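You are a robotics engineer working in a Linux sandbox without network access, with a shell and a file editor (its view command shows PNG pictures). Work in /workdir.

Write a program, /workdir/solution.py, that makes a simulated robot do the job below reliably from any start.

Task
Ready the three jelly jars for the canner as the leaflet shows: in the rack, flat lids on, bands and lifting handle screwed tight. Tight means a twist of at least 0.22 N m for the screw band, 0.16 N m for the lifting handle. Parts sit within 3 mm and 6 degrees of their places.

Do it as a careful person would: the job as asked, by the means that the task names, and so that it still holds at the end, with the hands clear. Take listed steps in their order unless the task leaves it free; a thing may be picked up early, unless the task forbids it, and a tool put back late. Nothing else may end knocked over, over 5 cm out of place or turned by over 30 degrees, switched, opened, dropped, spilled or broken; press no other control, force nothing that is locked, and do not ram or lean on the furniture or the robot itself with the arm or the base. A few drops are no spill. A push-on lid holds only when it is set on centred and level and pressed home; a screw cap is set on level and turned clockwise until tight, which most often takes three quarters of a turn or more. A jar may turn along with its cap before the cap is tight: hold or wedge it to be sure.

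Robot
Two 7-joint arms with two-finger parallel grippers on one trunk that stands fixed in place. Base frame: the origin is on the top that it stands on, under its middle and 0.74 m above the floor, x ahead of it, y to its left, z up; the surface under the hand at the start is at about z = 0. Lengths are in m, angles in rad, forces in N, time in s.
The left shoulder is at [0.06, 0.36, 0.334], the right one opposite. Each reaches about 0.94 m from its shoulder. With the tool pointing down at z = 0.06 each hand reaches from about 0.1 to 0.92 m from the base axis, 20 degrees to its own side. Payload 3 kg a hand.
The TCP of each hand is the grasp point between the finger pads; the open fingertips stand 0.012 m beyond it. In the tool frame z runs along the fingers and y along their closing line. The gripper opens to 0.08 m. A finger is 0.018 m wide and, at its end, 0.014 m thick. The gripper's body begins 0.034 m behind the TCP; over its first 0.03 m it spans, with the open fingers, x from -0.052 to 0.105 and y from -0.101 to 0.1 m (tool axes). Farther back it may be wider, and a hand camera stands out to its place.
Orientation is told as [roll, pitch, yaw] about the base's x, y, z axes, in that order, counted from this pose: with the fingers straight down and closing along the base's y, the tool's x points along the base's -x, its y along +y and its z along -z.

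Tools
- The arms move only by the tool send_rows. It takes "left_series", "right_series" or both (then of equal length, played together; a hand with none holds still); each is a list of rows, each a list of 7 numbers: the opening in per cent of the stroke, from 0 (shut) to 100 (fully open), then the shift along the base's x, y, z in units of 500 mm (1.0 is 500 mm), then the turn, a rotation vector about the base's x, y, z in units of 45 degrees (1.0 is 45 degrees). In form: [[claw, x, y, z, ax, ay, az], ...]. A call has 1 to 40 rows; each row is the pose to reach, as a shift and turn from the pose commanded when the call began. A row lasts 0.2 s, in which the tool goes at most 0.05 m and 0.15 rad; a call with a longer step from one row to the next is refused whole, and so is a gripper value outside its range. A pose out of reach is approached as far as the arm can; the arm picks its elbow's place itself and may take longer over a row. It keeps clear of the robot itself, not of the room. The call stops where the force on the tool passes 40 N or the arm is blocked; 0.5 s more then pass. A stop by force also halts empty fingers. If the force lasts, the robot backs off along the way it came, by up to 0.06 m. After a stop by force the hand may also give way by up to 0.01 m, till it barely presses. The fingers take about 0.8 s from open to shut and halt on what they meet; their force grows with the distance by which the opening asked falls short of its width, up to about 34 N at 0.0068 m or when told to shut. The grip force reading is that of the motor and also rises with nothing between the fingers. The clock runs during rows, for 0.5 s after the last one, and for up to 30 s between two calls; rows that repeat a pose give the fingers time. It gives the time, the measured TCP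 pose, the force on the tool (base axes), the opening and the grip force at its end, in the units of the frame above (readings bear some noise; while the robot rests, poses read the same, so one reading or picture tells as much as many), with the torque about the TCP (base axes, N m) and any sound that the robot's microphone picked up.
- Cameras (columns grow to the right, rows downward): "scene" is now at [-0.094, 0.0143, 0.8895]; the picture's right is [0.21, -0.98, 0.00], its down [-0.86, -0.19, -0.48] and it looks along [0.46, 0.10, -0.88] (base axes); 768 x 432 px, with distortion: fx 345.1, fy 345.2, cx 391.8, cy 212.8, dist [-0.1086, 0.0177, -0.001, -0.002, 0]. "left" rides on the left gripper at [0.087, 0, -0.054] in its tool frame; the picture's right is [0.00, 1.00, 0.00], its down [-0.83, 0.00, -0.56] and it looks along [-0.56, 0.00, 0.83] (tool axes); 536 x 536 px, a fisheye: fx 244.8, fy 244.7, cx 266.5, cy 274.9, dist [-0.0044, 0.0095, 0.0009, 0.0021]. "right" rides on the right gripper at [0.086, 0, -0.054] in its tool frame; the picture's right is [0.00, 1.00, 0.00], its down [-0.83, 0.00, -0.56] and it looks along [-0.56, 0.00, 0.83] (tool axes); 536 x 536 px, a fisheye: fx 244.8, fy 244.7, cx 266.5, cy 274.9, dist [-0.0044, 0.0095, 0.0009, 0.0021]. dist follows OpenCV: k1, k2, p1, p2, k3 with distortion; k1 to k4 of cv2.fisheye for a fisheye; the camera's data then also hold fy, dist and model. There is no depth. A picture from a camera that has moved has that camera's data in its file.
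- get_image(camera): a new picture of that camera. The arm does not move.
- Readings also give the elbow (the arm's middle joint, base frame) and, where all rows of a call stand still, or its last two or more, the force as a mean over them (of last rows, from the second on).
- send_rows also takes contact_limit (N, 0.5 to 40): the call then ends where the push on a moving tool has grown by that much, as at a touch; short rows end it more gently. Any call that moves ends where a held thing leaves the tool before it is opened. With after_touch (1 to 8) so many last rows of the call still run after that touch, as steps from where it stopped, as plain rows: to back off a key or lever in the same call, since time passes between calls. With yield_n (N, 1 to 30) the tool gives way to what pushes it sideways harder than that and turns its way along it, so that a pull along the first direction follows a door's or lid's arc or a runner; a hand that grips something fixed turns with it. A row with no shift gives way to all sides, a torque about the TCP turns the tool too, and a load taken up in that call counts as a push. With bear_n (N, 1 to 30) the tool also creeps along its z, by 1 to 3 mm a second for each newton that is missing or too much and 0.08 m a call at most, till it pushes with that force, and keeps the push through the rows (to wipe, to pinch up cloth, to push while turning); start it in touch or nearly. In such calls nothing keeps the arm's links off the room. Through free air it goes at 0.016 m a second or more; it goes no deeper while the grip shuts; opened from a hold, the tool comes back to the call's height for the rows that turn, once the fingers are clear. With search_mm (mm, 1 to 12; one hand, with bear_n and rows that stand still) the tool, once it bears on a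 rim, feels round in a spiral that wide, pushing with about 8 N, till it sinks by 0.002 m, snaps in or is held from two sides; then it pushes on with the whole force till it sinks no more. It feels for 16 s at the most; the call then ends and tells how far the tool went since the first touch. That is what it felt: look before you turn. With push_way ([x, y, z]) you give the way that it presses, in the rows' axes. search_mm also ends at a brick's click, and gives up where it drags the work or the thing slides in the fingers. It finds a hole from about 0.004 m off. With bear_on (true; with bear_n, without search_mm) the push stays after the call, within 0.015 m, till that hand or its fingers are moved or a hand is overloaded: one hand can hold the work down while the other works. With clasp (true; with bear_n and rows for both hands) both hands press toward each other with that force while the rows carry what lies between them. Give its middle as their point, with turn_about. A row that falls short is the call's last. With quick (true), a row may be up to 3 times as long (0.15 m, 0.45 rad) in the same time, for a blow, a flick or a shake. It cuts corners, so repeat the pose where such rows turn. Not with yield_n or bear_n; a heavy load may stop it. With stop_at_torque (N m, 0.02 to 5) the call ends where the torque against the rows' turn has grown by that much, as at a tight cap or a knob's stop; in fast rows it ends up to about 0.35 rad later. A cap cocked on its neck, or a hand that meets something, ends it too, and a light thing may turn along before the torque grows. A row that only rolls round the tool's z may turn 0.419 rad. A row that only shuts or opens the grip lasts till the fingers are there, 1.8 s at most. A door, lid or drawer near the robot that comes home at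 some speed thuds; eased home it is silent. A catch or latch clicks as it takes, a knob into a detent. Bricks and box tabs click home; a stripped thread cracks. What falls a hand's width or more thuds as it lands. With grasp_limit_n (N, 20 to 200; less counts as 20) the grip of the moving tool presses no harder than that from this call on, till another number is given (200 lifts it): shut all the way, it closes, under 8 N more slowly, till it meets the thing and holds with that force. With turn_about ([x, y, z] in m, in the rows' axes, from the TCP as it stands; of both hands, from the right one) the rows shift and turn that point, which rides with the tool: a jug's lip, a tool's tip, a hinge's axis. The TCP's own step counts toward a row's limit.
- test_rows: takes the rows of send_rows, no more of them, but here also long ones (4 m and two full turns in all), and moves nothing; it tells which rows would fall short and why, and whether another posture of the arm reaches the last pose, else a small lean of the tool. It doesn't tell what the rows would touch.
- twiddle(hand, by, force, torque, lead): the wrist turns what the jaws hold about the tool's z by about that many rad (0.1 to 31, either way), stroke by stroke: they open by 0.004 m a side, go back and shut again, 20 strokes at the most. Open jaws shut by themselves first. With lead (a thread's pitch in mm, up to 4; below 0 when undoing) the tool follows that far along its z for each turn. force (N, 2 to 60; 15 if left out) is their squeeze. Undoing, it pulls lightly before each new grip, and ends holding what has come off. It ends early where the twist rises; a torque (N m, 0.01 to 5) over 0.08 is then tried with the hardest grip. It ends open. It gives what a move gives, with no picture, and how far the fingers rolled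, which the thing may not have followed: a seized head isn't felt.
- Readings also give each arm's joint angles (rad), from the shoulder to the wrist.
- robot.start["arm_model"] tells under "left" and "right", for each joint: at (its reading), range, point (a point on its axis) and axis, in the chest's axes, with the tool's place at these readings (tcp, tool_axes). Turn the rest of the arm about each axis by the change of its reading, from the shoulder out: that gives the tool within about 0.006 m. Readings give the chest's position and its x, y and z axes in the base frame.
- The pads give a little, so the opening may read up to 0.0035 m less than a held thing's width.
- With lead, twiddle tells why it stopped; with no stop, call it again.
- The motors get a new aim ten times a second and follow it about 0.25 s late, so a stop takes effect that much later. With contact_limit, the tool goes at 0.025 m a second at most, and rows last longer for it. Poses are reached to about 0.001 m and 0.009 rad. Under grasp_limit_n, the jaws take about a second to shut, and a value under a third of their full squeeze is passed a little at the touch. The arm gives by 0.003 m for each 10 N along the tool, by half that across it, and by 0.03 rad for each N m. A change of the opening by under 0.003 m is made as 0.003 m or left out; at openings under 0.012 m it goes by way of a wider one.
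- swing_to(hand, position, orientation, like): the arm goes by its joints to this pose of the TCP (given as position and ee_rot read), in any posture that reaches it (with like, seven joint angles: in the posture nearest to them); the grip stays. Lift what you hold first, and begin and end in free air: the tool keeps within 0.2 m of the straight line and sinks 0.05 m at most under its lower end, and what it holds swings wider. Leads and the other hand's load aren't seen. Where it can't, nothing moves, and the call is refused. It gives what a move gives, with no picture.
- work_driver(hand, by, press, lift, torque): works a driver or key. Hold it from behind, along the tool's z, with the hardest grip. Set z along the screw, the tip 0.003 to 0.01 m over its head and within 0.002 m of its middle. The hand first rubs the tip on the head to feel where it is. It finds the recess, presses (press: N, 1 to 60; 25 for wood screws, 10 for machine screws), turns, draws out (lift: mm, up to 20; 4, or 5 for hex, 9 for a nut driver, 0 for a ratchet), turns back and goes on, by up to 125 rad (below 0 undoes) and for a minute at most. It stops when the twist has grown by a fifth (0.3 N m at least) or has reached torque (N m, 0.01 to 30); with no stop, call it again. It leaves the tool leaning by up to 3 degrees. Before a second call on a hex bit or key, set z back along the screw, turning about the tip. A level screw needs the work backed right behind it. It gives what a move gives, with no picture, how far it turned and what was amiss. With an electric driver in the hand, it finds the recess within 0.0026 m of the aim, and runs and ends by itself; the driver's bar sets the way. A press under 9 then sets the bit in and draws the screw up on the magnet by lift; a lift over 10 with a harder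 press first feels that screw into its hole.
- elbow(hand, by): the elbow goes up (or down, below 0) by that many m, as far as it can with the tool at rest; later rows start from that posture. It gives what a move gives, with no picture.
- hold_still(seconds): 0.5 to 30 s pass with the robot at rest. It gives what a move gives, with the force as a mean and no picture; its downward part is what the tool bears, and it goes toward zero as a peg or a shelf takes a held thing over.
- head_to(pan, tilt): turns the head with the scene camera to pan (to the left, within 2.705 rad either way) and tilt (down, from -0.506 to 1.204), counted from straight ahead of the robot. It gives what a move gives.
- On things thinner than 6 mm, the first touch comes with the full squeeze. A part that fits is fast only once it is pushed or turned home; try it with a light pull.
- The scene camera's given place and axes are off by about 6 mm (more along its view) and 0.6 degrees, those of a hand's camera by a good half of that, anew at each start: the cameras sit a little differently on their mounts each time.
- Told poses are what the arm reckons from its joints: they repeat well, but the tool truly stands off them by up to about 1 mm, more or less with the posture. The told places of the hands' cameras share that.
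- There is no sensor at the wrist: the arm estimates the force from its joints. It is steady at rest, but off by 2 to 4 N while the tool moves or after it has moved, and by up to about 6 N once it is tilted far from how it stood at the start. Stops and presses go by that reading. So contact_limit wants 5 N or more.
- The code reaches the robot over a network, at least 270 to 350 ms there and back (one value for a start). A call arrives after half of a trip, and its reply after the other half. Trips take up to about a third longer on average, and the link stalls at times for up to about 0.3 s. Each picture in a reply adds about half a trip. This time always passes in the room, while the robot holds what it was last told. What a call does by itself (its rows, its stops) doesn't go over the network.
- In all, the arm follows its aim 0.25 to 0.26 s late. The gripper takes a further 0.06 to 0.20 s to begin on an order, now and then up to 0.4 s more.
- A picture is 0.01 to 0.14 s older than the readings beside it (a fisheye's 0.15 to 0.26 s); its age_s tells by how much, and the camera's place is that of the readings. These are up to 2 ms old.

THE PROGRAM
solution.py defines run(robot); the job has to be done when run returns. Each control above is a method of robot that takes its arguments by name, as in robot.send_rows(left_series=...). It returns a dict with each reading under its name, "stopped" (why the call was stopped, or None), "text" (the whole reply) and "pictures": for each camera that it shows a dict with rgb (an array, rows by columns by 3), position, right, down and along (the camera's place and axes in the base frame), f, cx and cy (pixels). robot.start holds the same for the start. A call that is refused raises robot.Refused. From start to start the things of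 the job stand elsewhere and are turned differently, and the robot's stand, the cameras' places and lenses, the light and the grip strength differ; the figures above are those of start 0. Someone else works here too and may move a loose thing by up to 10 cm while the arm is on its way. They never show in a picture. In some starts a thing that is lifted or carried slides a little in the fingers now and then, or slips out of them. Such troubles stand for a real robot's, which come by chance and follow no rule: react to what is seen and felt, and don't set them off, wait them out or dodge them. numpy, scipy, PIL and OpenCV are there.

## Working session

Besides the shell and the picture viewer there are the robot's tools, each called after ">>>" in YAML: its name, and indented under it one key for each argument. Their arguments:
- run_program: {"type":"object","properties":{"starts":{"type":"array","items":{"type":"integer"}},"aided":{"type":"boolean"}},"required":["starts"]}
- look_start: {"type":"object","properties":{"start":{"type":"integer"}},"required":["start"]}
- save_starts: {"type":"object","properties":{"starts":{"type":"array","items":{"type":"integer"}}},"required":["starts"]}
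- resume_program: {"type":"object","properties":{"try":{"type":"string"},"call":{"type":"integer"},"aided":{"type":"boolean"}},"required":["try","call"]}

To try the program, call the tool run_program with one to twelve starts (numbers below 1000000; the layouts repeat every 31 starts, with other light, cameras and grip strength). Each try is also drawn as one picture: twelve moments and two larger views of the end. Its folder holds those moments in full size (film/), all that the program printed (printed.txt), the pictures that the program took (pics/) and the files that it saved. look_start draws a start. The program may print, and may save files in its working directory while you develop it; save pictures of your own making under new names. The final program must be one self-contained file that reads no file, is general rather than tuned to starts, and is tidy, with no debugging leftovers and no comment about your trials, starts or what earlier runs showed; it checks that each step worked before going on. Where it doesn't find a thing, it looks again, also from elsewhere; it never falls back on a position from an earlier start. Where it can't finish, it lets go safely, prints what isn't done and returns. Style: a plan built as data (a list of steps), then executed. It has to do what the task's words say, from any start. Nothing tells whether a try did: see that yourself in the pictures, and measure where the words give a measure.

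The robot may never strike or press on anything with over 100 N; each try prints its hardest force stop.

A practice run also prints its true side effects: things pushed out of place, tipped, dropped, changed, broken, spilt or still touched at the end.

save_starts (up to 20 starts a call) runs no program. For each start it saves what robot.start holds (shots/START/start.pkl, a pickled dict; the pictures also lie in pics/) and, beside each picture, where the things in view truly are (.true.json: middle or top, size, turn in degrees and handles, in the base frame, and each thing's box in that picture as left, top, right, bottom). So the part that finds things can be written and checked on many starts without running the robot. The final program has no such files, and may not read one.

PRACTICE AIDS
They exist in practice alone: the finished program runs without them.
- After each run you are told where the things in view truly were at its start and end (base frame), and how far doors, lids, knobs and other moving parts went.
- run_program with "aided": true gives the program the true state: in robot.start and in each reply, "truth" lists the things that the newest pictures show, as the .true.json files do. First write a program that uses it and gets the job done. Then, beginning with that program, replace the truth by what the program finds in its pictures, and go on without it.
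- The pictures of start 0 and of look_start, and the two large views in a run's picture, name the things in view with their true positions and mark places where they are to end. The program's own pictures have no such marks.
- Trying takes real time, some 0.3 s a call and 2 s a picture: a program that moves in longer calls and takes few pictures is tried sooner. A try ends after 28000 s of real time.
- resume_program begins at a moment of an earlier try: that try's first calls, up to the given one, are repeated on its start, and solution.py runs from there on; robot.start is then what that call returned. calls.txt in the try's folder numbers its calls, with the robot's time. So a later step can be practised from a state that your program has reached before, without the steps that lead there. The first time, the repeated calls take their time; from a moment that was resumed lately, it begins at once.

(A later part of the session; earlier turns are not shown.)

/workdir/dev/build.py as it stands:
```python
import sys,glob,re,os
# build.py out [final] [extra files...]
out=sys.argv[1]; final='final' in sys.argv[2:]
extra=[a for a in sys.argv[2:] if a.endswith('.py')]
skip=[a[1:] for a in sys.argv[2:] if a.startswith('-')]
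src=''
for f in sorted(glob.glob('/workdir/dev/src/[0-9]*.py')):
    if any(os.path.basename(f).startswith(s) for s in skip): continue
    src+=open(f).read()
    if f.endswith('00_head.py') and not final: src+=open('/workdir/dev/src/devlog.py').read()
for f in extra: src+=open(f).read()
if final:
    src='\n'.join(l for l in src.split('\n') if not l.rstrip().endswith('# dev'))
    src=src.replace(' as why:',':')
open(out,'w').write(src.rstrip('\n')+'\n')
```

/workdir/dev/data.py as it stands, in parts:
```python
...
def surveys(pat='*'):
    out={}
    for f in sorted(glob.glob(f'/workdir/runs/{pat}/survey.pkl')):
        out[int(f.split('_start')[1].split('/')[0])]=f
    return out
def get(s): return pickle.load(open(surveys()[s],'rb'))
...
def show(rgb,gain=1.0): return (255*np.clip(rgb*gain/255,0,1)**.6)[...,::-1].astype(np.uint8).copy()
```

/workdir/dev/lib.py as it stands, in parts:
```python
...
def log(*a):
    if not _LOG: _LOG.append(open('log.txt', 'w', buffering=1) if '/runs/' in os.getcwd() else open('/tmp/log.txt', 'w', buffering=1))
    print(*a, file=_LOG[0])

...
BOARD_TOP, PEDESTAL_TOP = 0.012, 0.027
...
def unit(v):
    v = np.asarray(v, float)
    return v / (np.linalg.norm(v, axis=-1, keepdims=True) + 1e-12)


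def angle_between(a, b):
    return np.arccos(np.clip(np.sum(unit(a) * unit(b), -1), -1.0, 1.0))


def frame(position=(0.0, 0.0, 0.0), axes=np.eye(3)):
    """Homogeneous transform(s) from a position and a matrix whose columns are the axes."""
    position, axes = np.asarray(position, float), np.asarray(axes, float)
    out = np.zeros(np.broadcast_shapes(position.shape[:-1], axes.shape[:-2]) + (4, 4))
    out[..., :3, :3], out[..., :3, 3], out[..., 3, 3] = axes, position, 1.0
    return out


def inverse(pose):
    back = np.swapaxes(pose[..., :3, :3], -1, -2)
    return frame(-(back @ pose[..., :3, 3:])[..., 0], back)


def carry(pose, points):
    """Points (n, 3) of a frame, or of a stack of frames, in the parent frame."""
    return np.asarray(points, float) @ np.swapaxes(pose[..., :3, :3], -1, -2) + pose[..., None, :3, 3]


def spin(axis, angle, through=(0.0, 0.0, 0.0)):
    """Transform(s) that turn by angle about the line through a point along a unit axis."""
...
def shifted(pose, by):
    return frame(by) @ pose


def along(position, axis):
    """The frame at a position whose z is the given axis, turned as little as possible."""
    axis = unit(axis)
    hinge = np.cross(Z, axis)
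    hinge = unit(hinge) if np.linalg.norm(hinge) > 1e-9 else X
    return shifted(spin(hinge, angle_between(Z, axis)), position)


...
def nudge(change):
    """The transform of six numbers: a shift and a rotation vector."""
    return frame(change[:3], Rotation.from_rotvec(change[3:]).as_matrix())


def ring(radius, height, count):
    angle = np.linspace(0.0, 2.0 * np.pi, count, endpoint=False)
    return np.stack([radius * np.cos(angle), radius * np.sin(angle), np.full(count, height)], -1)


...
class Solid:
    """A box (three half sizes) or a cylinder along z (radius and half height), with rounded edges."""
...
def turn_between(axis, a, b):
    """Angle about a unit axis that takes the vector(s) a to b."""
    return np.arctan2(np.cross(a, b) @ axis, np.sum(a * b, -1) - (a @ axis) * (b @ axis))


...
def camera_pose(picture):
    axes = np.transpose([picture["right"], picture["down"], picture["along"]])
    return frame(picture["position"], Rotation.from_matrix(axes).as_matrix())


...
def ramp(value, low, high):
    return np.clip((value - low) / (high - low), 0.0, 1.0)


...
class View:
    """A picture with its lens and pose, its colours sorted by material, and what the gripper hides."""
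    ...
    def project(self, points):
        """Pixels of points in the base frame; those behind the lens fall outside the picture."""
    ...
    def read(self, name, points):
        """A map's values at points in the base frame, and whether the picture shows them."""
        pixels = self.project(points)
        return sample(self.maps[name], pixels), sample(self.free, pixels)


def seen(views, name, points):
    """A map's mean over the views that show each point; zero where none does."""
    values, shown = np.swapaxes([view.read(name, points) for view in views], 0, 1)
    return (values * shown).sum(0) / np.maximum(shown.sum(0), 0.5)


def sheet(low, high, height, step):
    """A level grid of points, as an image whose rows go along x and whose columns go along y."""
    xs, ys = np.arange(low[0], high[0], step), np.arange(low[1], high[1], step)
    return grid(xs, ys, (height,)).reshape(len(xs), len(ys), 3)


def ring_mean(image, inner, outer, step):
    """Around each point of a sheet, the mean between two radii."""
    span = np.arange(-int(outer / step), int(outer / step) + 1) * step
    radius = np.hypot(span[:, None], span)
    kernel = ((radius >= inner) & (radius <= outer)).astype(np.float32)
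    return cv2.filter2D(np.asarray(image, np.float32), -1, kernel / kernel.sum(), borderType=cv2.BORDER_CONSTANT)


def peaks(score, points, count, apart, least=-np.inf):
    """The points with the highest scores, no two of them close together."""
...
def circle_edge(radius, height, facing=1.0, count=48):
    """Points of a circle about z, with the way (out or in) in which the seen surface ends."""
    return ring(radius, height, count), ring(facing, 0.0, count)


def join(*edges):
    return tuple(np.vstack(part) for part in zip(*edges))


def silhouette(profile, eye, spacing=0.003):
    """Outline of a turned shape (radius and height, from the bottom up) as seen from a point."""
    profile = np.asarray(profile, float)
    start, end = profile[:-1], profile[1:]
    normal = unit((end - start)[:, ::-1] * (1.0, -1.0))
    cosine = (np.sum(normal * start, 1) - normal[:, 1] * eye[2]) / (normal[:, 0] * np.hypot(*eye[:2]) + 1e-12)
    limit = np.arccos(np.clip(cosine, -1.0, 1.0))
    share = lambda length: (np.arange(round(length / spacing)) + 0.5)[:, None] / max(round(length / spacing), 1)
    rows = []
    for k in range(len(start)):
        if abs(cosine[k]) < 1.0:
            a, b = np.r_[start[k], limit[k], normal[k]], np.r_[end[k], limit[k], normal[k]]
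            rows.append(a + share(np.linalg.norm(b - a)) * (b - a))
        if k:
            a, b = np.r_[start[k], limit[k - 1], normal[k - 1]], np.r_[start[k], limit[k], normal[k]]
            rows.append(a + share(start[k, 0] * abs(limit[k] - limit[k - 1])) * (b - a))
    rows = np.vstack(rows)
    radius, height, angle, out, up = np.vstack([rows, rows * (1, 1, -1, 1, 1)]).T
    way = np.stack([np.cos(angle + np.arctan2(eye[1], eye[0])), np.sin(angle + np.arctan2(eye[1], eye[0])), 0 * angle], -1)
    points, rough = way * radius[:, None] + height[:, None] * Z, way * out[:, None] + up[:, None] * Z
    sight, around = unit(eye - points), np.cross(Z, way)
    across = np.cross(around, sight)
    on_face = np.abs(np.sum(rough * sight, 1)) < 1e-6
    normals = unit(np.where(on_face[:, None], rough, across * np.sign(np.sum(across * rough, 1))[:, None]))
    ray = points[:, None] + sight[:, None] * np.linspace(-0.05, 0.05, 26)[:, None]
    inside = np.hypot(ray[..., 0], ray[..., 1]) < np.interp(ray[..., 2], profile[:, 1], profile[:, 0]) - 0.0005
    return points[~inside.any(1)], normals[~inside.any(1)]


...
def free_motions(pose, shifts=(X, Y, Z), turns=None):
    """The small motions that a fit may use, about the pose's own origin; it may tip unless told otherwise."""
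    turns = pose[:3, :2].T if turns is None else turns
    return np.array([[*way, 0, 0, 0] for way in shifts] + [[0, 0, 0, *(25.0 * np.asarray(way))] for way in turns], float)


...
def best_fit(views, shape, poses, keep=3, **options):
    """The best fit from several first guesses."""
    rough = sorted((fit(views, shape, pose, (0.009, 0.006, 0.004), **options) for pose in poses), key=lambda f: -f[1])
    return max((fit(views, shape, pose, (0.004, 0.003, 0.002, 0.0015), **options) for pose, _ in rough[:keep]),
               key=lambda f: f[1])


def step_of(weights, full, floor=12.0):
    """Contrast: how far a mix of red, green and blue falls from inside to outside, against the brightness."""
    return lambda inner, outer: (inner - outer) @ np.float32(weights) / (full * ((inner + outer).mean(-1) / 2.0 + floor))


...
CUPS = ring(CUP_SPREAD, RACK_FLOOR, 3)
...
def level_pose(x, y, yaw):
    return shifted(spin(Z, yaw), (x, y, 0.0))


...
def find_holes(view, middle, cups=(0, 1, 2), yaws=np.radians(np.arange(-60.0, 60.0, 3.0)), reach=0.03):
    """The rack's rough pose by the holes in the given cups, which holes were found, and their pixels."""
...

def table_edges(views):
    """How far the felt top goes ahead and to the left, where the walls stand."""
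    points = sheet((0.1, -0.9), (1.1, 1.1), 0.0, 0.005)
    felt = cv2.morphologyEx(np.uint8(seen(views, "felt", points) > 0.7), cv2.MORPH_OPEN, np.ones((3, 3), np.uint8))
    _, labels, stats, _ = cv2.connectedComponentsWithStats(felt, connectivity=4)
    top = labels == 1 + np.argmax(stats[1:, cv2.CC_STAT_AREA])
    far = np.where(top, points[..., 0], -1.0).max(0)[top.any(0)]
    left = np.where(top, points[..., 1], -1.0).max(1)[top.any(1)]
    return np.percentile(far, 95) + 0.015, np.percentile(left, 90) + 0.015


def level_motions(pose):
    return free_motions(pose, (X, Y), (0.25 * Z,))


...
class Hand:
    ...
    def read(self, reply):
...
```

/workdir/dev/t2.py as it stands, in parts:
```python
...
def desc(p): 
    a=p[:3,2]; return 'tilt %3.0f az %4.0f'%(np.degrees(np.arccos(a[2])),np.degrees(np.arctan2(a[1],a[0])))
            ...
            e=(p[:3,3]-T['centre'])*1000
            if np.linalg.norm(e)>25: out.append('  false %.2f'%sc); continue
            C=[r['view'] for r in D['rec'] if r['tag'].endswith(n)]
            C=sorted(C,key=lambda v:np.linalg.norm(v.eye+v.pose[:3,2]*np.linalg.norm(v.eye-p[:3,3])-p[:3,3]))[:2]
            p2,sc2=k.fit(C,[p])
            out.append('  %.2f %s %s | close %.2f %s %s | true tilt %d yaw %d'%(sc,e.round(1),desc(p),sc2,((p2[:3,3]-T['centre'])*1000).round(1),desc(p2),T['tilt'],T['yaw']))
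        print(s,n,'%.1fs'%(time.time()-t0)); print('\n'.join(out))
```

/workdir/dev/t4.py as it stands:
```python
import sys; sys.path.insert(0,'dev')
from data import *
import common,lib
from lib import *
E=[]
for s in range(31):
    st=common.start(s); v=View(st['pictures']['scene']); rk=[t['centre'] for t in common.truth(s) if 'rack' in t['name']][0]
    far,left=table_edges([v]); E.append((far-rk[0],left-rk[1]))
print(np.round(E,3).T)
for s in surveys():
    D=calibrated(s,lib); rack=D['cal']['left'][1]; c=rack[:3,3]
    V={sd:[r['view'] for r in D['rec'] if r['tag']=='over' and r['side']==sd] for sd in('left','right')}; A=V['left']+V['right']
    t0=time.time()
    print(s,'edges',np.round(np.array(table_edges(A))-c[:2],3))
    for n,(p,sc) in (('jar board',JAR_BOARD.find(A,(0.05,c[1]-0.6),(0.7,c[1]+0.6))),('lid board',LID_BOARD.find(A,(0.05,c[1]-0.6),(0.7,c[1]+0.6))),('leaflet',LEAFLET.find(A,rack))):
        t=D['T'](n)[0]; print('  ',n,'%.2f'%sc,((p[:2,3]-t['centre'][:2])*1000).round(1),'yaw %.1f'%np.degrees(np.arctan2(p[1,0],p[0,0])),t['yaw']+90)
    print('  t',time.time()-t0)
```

```bash
cd /workdir; python3 - <<'E'
p='/workdir/dev/src/35_table.py'; s=open(p).read()
a=s.index('def table_edges'); b=s.index('def level_motions')
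s=s[:a]+'''def table_edge(views, rack, way, least):
    """How far the felt goes along x or y before the wooden rim and the wall; least where that doesn't show."""
    reach = np.arange(rack[:3, 3] @ way + 0.32, rack[:3, 3] @ way + 0.8, 0.004)
    across = Y if way[0] else X
    points = reach[:, None, None] * way + (np.arange(-0.7, 0.7, 0.01) + rack[:3, 3] @ across)[:, None] * across
    rim = np.min([seen(views, name, points + out * way)
                  for name, out in (("felt", -0.04), ("felt", -0.02), ("wood", 0.0))], 0).sum(1)
    log("edge", way, reach[np.argmax(rim)] - rack[:3, 3] @ way, rim.max())  # dev
    return max(reach[np.argmax(rim)] + 0.005, least) if rim.max() > 4.0 else least


'''+s[b:]
open(p,'w').write(s)
E
cat > dev/src/36_things.py <<'E'
# --------------------------------------------------------------------------- the things and how they look

def leaning(tilt, count):
    """Axes that lean by tilt degrees, all round."""
    return list(ring(np.sin(np.radians(tilt)), np.cos(np.radians(tilt)), count))


def tilt_of(pose):
    return angle_between(pose[..., :3, 2], Z)


def sliding(pose):
    return free_motions(pose, (X, Y), ())


class Kind:
    """A turned part: its frame lies in its middle, with z toward the end that belongs on top."""

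    name = ""
    parts = ()                # the cylinders that make it up: radius, bottom, top
    width = 0.0               # across the place where it is gripped
    grips = ()                # heights of the grasp point above its middle, the best first
    pitches = (0, 0)          # the tool's lean (degrees) against its axis with which it can be put in place
    seat = 0.0                # height of its middle as it is put in place
    least_fit = 0.5
    contrast = None

    @property
    def bottom(self):
        return self.parts[0][1]

    def solids(self, pose):
        return [Solid(pose @ frame((low + high) / 2.0 * Z), (radius, (high - low) / 2.0))
                for radius, low, high in self.parts]

    def points(self):
        return np.vstack([ring(radius, height, 12) for radius, low, high in self.parts
                          for height in np.linspace(low, high, int((high - low) / 0.02) + 2)])

    def lowest(self, pose):
        return carry(pose, self.points())[..., 2].min(-1)

    def fit(self, views, poses, **options):
        return best_fit(views, self, poses, **options)

    def settle(self, views, pose, **options):
        """A thing that nearly stands on the table, a board or a pedestal does so exactly."""
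        level = min((0.0, BOARD_TOP, PEDESTAL_TOP), key=lambda top: abs(pose[2, 3] + self.bottom - top))
        if tilt_of(pose) > np.radians(8.0) or abs(pose[2, 3] + self.bottom - level) > 0.005:
            return pose
        standing = frame((*pose[:2, 3], level - self.bottom))
        return fit(views, self, standing, (0.004, 0.002, 0.0015), sliding, **options)[0]


class Jar(Kind):
    name = "jar"
    parts = ((0.027, -0.031, 0.016), (0.0225, 0.016, 0.031))
    width, grips, pitches, seat = 0.054, (0.012, 0.006, 0.0), (-16, 16), 0.034
    least_fit = 0.45
    jelly = ((0.0, -0.0275), (0.021, -0.0275), (0.024, -0.0245), (0.024, 0.0115), (0.0204, 0.018), (0.0204, 0.0235),
             (0.0, 0.0235))
    contrast = staticmethod(step_of((0.65, -1.0, 0.3), 0.12))

    def outline(self, eye):
        """The jelly through the glass and, seen from above, its brighter top inside the mouth."""
        body = silhouette(self.jelly, eye)
        slant = np.degrees(angle_between(eye, Z))
        if slant > 60.0:
            return body
        near = circle_edge(0.0201, 0.031)[0] @ unit(eye * (1.0, 1.0, 0.0)) / 0.0201
        top = join(part_of(circle_edge(0.0204, 0.0235), near < 0.0), part_of(circle_edge(0.0201, 0.031), near > 0.35))
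        return top if slant < 18.0 else join(top, part_of(body, body[0][:, 2] < 0.012))

    def guesses(self, views, low, high):
        points = sheet(low, high, 0.035, 0.003)
        score = ring_mean(seen(views, "jelly", points), 0.0, 0.024, 0.003)
        return [[along(spot, axis) for axis in [Z] + leaning(25, 4) + leaning(90, 8)]
                for spot in peaks(score, points, 5, 0.04, 0.3)]

    def fit(self, views, poses, **options):
        """The jelly narrows toward the mouth; both ways round are tried."""
        found = best_fit(views, self, poses, **options)
        flipped = best_fit(views, self, [found[0] @ spin(X, np.pi, -0.002 * Z)], **options)
        log("     jar ways", found[1], flipped[1])  # dev
        return max(found, flipped, key=lambda f: f[1] + 0.08 * f[0][2, 2])


class Lid(Kind):
    name = "lid"
    parts = ((0.0245, -0.0025, 0.0025),)
    width, grips, pitches, seat = 0.048, (0.005, 0.008, 0.0103), (-8, 8), 0.065
    contrast = staticmethod(step_of((0.15, 0.75, -1.6), 0.2))

    def outline(self, eye):
        return silhouette(((0.0, -0.0005), (0.0246, -0.0005), (0.0246, 0.002), (0.0, 0.002)), eye)

    def guesses(self, views, low, high):
        found = []
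        for height in (0.03, 0.008, 0.06):
            points = sheet(low, high, height, 0.003)
            gold = seen(views, "gold", points)
            score = ring_mean(gold, 0.0, 0.023, 0.003) - 2.0 * ring_mean(gold, 0.028, 0.04, 0.003)
            found += [[frame(spot)] for spot in peaks(score, points, 4, 0.04, 0.3)]
        return found


class Band(Kind):
    name = "band"
    parts = ((0.028, -0.0075, 0.0075),)
    width, grips, pitches, seat = 0.055, (0.006, 0.009), (-8, 8), 0.068
    least_fit = 0.55
    contrast = staticmethod(step_of((-0.3, 0.0, 1.0), 0.15))

    def outline(self, eye):
        return join(circle_edge(0.0274, 0.0068), circle_edge(0.0183, 0.0068, -1.0, 36))

    def guesses(self, views, low, high):
        points = sheet(low, high, 0.024, 0.002)
        grey = seen(views, "grey", points)
        score = (ring_mean(grey, 0.018, 0.027, 0.002) - 0.5 * ring_mean(grey, 0.0, 0.012, 0.002)
                 - ring_mean(grey, 0.033, 0.04, 0.002))
        return [[along(spot - 0.007 * axis, axis) for axis in [Z] + leaning(20, 6)]
                for spot in peaks(score, points, 6, 0.035, 0.15)]


class Handle(Kind):
    name = "handle"
    parts = ((0.0065, -0.06, 0.038), (0.017, 0.038, 0.06))
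    width, grips, pitches, seat = 0.033, (0.049,), (-64, 8), 0.076
    least_fit = 0.4
    shape = ((0.0, -0.06), (0.006, -0.06), (0.006, 0.038), (0.013, 0.0381), (0.0165, 0.042), (0.0165, 0.056),
             (0.013, 0.06), (0.0, 0.06))
    contrast = staticmethod(any_step)

    def outline(self, eye):
        return silhouette(self.shape, eye)

    def likeness(self, views, poses):
        """How much the colours at each pose are those of a dark knob on a lighter metal tube."""
        knob = carry(poses, np.vstack([ring(0.009, height, 4) for height in (0.044, 0.054)]))
        tube = carry(poses, np.linspace(-0.055, 0.03, 10)[:, None] * Z)
        darker = seen(views, "light", tube).mean(-1) - seen(views, "light", knob).mean(-1)
        return seen(views, "grey", knob).mean(-1) * seen(views, "plain", tube).mean(-1) * ramp(darker, -0.1, 0.5)

    def guesses(self, views, low, high):
        found = []
        for height, axes in ((0.024, leaning(81, 90)), (0.121, [Z])):
            points = sheet(low, high, height, 0.003)
            light = seen(views, "light", points)
            darker = ramp(ring_mean(light, 0.019, 0.03, 0.003) - ring_mean(light, 0.0, 0.012, 0.003), -0.3, 0.5)
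            for knob in peaks(ring_mean(seen(views, "grey", points), 0.0, 0.013, 0.003) * darker, points, 8, 0.025, 0.2):
                poses = np.array([along(knob - 0.049 * axis, axis) for axis in axes])
                tubes = [seen(views, "plain", carry(poses, np.linspace(-0.055, 0.03, 10)[:, None] * Z)
                              + aside * np.cross(Z, axes)[:, None]).mean(-1) for aside in (0.0, -0.014, 0.014)]
                score = self.likeness(views, poses) * (tubes[0] - 0.4 * (tubes[1] + tubes[2]))
                if score.max() > 0.1:
                    found.append([shifted(poses[np.argmax(score)], rise * Z) for rise in (0.0, -0.006, 0.006)])
        return found

    def fit(self, views, poses, **options):
        pose, score = best_fit(views, self, poses, **options)
        log("     handle", score, self.likeness(views, pose))  # dev
        return pose, score * ramp(self.likeness(views, pose), 0.0, 0.5)


JAR, LID, BAND, HANDLE = KINDS = Jar(), Lid(), Band(), Handle()


E
python3 - <<'E'
p='/workdir/dev/src/32_fit.py'; s=open(p).read()
s=s.replace('''def silhouette(''','''def part_of(edge, keep):
    return edge[0][keep], edge[1][keep]


def silhouette(''')
open(p,'w').write(s)
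p='/workdir/dev/t4.py'; s=open(p).read()
s=s.replace("far,left=table_edges([v])","far,left=[table_edge([v],frame(rk),w,-9) for w in (X,Y)]").replace("np.array(table_edges(A))","np.array([table_edge(V['left'],rack,w,-9) for w in (X,Y)])")
open(p,'w').write(s)
p='/workdir/dev/t2.py'; s=open(p).read()
s=s.replace("p2,sc2=k.fit(C,[p])","p2,sc2=k.fit(V+C[:1],[p]); d2=desc(p2); p2=k.settle(V+C[:1],p2)").replace("desc(p2),T['tilt']","d2,T['tilt']").replace("out.append('  false %.2f'%sc)","out.append('  false %.2f %s'%(sc,p[:3,3].round(2)))")
open(p,'w').write(s)
E
python3 dev/build.py dev/lib.py; python3 dev/t4.py | grep -v '^  '; python3 dev/t2.py jar,handle
```

```text
[[0.385 0.405 0.401 0.369 0.361 0.377 0.369 0.369 0.373 0.381 0.385 0.373 0.385 0.381 0.365 0.389 0.393 0.369 0.373 0.377 0.381 0.401 0.393 0.365 0.397 0.365 0.397 0.373 0.389 0.397 0.365]
 [0.617 0.641 0.613 0.601 0.617 0.613 0.601 0.613 0.605 0.597 0.597 0.597 0.597 0.617 0.605 0.621 0.625 0.605 0.613 0.609 0.609 0.597 0.613 0.605 0.621 0.613 0.621 0.613 0.617 0.605 0.593]]
1 edges [0.381 0.613]
18 edges [0.381 0.613]
24 edges [0.381 0.609]
27 edges [0.385 0.609]
3 edges [0.381 0.613]
4 edges [0.377 0.613]
1 jar 1.0s
  0.67 [-1.5 -0.2 -0.5] tilt   4 az   30 | close 0.67 [-0.1  0.3  0. ] tilt   4 az   34 | true tilt 0 yaw -151
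  0.73 [-0.7  0.9 -0.2] tilt  89 az   89 | close 0.72 [-0.8  0.2  0. ] tilt  94 az   89 | true tilt 90 yaw -1
  0.62 [-1.5 -1.5 -0.7] tilt   5 az   55 | close 0.61 [-0.8 -0.3  0. ] tilt   3 az   61 | true tilt 0 yaw 49
1 handle 1.0s
  false 0.54 [ 0.54 -0.02  0.01]
  false 0.15 [0.6  0.03 0.02]
  false 0.37 [0.57 0.07 0.01]
  0.53 [ 9.5 -4.3 -8.1] tilt  73 az -128 | close 0.50 [  9.7  -4.6 -12.6] tilt  68 az -127 | true tilt 85 yaw 170
  false 0.23 [ 0.57 -0.02  0.02]
  false 0.38 [0.56 0.09 0.01]
  false 0.39 [0.6  0.05 0.01]
  false 0.02 [0.62 0.   0.06]
  false 0.31 [0.59 0.08 0.08]
18 jar 1.3s
  0.73 [-0.6  2.  -3.6] tilt  19 az   89 | close 0.71 [-0.2  1.7 -2. ] tilt  19 az   88 | true tilt 21 yaw 101
  0.87 [-0.5 -1.6 -2.6] tilt   3 az   69 | close 0.64 [ 0.4 -0.1  0. ] tilt   2 az  143 | true tilt 0 yaw -90
  0.83 [-2.9  0.4 -4.5] tilt  88 az -175 | close 0.78 [-1.2  0.2 -2. ] tilt  88 az -176 | true tilt 90 yaw -85
  0.20 [-17.5  -4.3  16.1] tilt  42 az -160 | close 0.22 [-18.6  -4.6   6.4] tilt  34 az -162 | true tilt 90 yaw -85
18 handle 1.0s
  false 0.36 [0.67 0.06 0.  ]
  0.65 [ 1.8 -4.2 -2.5] tilt  78 az  125 | close 0.61 [ 0.2 -1.1  1.8] tilt  79 az  125 | true tilt 78 yaw -143
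  false 0.40 [0.53 0.07 0.01]
  false 0.25 [0.6  0.07 0.  ]
  false 0.26 [0.6  0.17 0.01]
  false 0.26 [0.6  0.08 0.02]
  false 0.26 [0.64 0.19 0.  ]
  false 0.25 [0.6  0.18 0.06]
  false 0.06 [0.58 0.1  0.07]
24 jar 1.4s
  0.75 [-1.9 -0.6 -2. ] tilt  15 az  177 | close 0.73 [-1.5 -0.4 -1.9] tilt  15 az  171 | true tilt 19 yaw -8
  0.69 [-0.1 -1.1 -1.5] tilt   3 az   64 | close 0.71 [0.  0.4 0. ] tilt   3 az   69 | true tilt 0 yaw -81
  0.67 [-1.3 -0.7 -2.9] tilt   4 az   58 | close 0.63 [-0.3  0.3  0. ] tilt   3 az   51 | true tilt 0 yaw -60
  false 0.25 [0.22 0.1  0.02]
  false 0.22 [0.16 0.09 0.04]
24 handle 0.8s
  0.75 [-0.3  1.8 -0.9] tilt  79 az  -90 | close 0.75 [-0.1  1.5 -1.1] tilt  79 az  -90 | true tilt 78 yaw -1
  false 0.37 [ 0.59 -0.05  0.02]
  false 0.36 [ 0.62  0.07 -0.01]
  false 0.25 [ 0.68 -0.03  0.02]
  false 0.41 [ 0.3  -0.05  0.03]
  false 0.29 [0.61 0.01 0.  ]
  false 0.23 [0.6  0.05 0.06]
  false 0.45 [0.58 0.02 0.08]
27 jar 0.9s
  0.79 [-0.3 -0.9 -0.5] tilt   3 az   81 | close 0.65 [0.1 0.5 0. ] tilt   1 az  107 | true tilt 0 yaw -90
  0.76 [-0.7  0.3  0.3] tilt  90 az   90 | close 0.77 [-0.1  0.6  1.2] tilt  92 az   91 | true tilt 92 yaw 0
  0.76 [-0.9  0.4  1.3] tilt  88 az   95 | close 0.78 [-0.8  0.3  1.2] tilt  91 az   96 | true tilt 92 yaw 8
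27 handle 1.0s
  0.74 [-0.6  0.1  1.4] tilt  81 az  115 | close 0.72 [ 0.3 -0.1  2.1] tilt  81 az  114 | true tilt 81 yaw -155
  false 0.21 [0.69 0.36 0.  ]
  false 0.38 [0.55 0.39 0.02]
  false 0.28 [0.65 0.42 0.02]
  false 0.43 [0.54 0.25 0.01]
  false 0.27 [0.64 0.32 0.02]
  false 0.31 [0.61 0.35 0.02]
  false 0.34 [0.61 0.49 0.07]
  false 0.27 [0.55 0.26 0.08]
  false 0.34 [0.62 0.29 0.08]
3 jar 1.2s
  0.75 [-1.7  0.7 -3.6] tilt  18 az   87 | close 0.62 [-1.2  0.8 -2.9] tilt  18 az   84 | true tilt 18 yaw -110
  0.79 [ 0.8 -1.9 -3.7] tilt  21 az  -86 | close 0.74 [ 1.2 -0.7 -1.4] tilt  22 az  -87 | true tilt 21 yaw -40
  0.71 [-0.9  1.6 -2.5] tilt  84 az   88 | close 0.68 [ 0.1  1.5 -1.1] tilt  85 az   90 | true tilt 88 yaw 6
  false 0.28 [0.43 0.29 0.04]
3 handle 0.9s
  false 0.20 [0.64 0.29 0.01]
  false 0.34 [0.6  0.31 0.02]
  0.62 [ 0.1  0.1 -6.4] tilt  82 az  -59 | close 0.58 [ 0.1  1.5 -1.8] tilt  79 az  -58 | true tilt 80 yaw 32
  0.49 [  1.2  -9.7 -17.3] tilt  90 az  126 | close 0.48 [  1.8 -11.1 -19.6] tilt  88 az  123 | true tilt 80 yaw 32
  false 0.42 [0.52 0.37 0.02]
  false 0.26 [0.66 0.37 0.01]
  false 0.42 [0.55 0.25 0.02]
  false 0.26 [0.59 0.41 0.01]
4 jar 0.9s
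  0.77 [-2.9  0.1 -2.8] tilt   3 az   40 | close 0.68 [-0.4  0.7  0. ] tilt   2 az   25 | true tilt 0 yaw -115
  0.80 [-0.3  0.7 -1.1] tilt  90 az   95 | close 0.78 [-0.   0.7  0.4] tilt  91 az   95 | true tilt 92 yaw -170
  0.79 [-1.5  0.4 -0.9] tilt  85 az   98 | close 0.76 [-0.9  0.6  0.2] tilt  87 az   98 | true tilt 88 yaw 14
4 handle 1.0s
  0.72 [ 1.2  1.1 -0.6] tilt  77 az -151 | close 0.64 [ 0.5 -0.9 -1.2] tilt  80 az -149 | true tilt 78 yaw -60
  false 0.27 [0.38 0.25 0.02]
  false 0.37 [0.66 0.28 0.01]
  false 0.30 [0.6  0.33 0.01]
  false 0.20 [0.29 0.24 0.01]
  false 0.30 [0.56 0.26 0.02]
  false 0.22 [0.63 0.3  0.02]
  false 0.15 [0.11 0.37 0.01]
  false 0.37 [0.56 0.28 0.08]
```

```bash
cd /workdir; cat > dev/t5.py <<'E'
import sys; sys.path.insert(0,'dev')
from data import *
import lib
from lib import *
S=[]
for s in surveys():
    D=get(s); t=np.array([t for t in D['truth'] if 'rack' in t['name']][0]['centre'])*[1,1,0]
    for side in ('left','right'):
        R=[r for r in D['rec'] if r['tag']=='rack' and r['side']==side]
        M=inverse(R[0]['tool'])@camera_pose(R[0]['pic'])
        V=[View(r['pic'],r['tool']@M,r['tool'],r['width']) for r in R]
        G=[(v,*find_holes(v,t)) for v in V]; G=[g for g in G if len(g[2])>=6]
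        for g in G: g[0].rgb=g[0].free=None; g[0].__dict__.pop('maps')
        def cups(h): return CUPS[np.argmin(np.linalg.norm(h[:,None]-CUPS,axis=2),1)]
        def mis(x):
            out=[x[:3]/0.01,x[3:6]/0.01]
            for v,pose,h,px in G:
                k=np.round(turn_between(Z,X,pose[:3,0])/(2*np.pi/3)); c=cups(h)
                hh=c*[1+x[9],1+x[9],1]+(h-c)*(1+x[10])
                v.pose=v.tool@M@nudge(x[:6]); out.append((v.project(carry(level_pose(*x[6:8],x[8]+k*2*np.pi/3),hh))-px).ravel())
            return np.concatenate(out)
        f=least_squares(mis,[0,0,0,0,0,0,*t[:2],0,0,0],loss='soft_l1',f_scale=.5,x_scale=.01)
        off=M[:3,:3]@f.x[:3]
        print(s,side,[len(g[2]) for g in G],'off(tool)',(off*1000).round(1),'rot',np.degrees(f.x[3:6]).round(2),'rack',((f.x[6:8]-t[:2])*1000).round(1),'spread',(0.052*(1+f.x[9])*1000).round(2),(16*(1+f.x[10])).round(2),'rms',np.sqrt(np.mean(mis(f.x)[6:]**2)).round(2))
E
python3 dev/t5.py
```

```text
1 left [15, 20, 11] off(tool) [-5.1  0.2  6.3] rot [ 0.18 -0.03 -0.06] rack [-1.3 -0.1] spread 52.42 15.99 rms 0.2
1 right [20, 19, 21] off(tool) [-2.7 -4.3  3.6] rot [0.14 0.47 0.  ] rack [-1.  0.] spread 52.66 16.09 rms 0.22
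18 left [16, 14, 11] off(tool) [2.2 2.3 1.6] rot [-0.36 -0.04 -0.19] rack [-0.5 -0. ] spread 51.81 16.06 rms 0.19
18 right [15, 19, 10] off(tool) [-3.5  0.5 -0.4] rot [-0.07  0.6   0.01] rack [-0.3  0.7] spread 52.76 16.35 rms 0.24
24 left [12, 21, 11] off(tool) [-1.1  0.5  0.7] rot [ 0.24 -0.38 -0.04] rack [-1.  -0.2] spread 52.07 16.13 rms 0.27
24 right [19, 18, 21] off(tool) [3.2 1.5 1.4] rot [0.29 0.07 0.06] rack [-0.8 -0.2] spread 52.46 16.18 rms 0.22
27 left [21, 21, 21] off(tool) [ 3.5 -0.9  2.9] rot [-0.12  0.02  0.01] rack [-1.1 -0.1] spread 52.02 16.07 rms 0.13
27 right [14, 15, 9] off(tool) [-5.5 -0.6  0.8] rot [0.43 0.43 0.06] rack [-0.8  0.8] spread 52.21 16.15 rms 0.19
3 left [21, 21, 21] off(tool) [-4.5 -1.4  3.5] rot [ 0.8  -0.01  0.  ] rack [-0.6 -0.2] spread 52.2 16.01 rms 0.16
3 right [16, 16, 12] off(tool) [ 2.4  0.4 -4.3] rot [0.23 0.06 0.09] rack [-0.3 -0.3] spread 51.59 16.15 rms 0.21
4 left [21, 21, 21] off(tool) [0.2 1.7 3.4] rot [-0.12 -0.69  0.01] rack [-0.9 -0.1] spread 51.92 15.99 rms 0.18
4 right [16, 13, 10] off(tool) [-0.6 -1.8 -1.6] rot [ 0.26 -0.01 -0.08] rack [0.5 0.3] spread 52.15 16.14 rms 0.23
```

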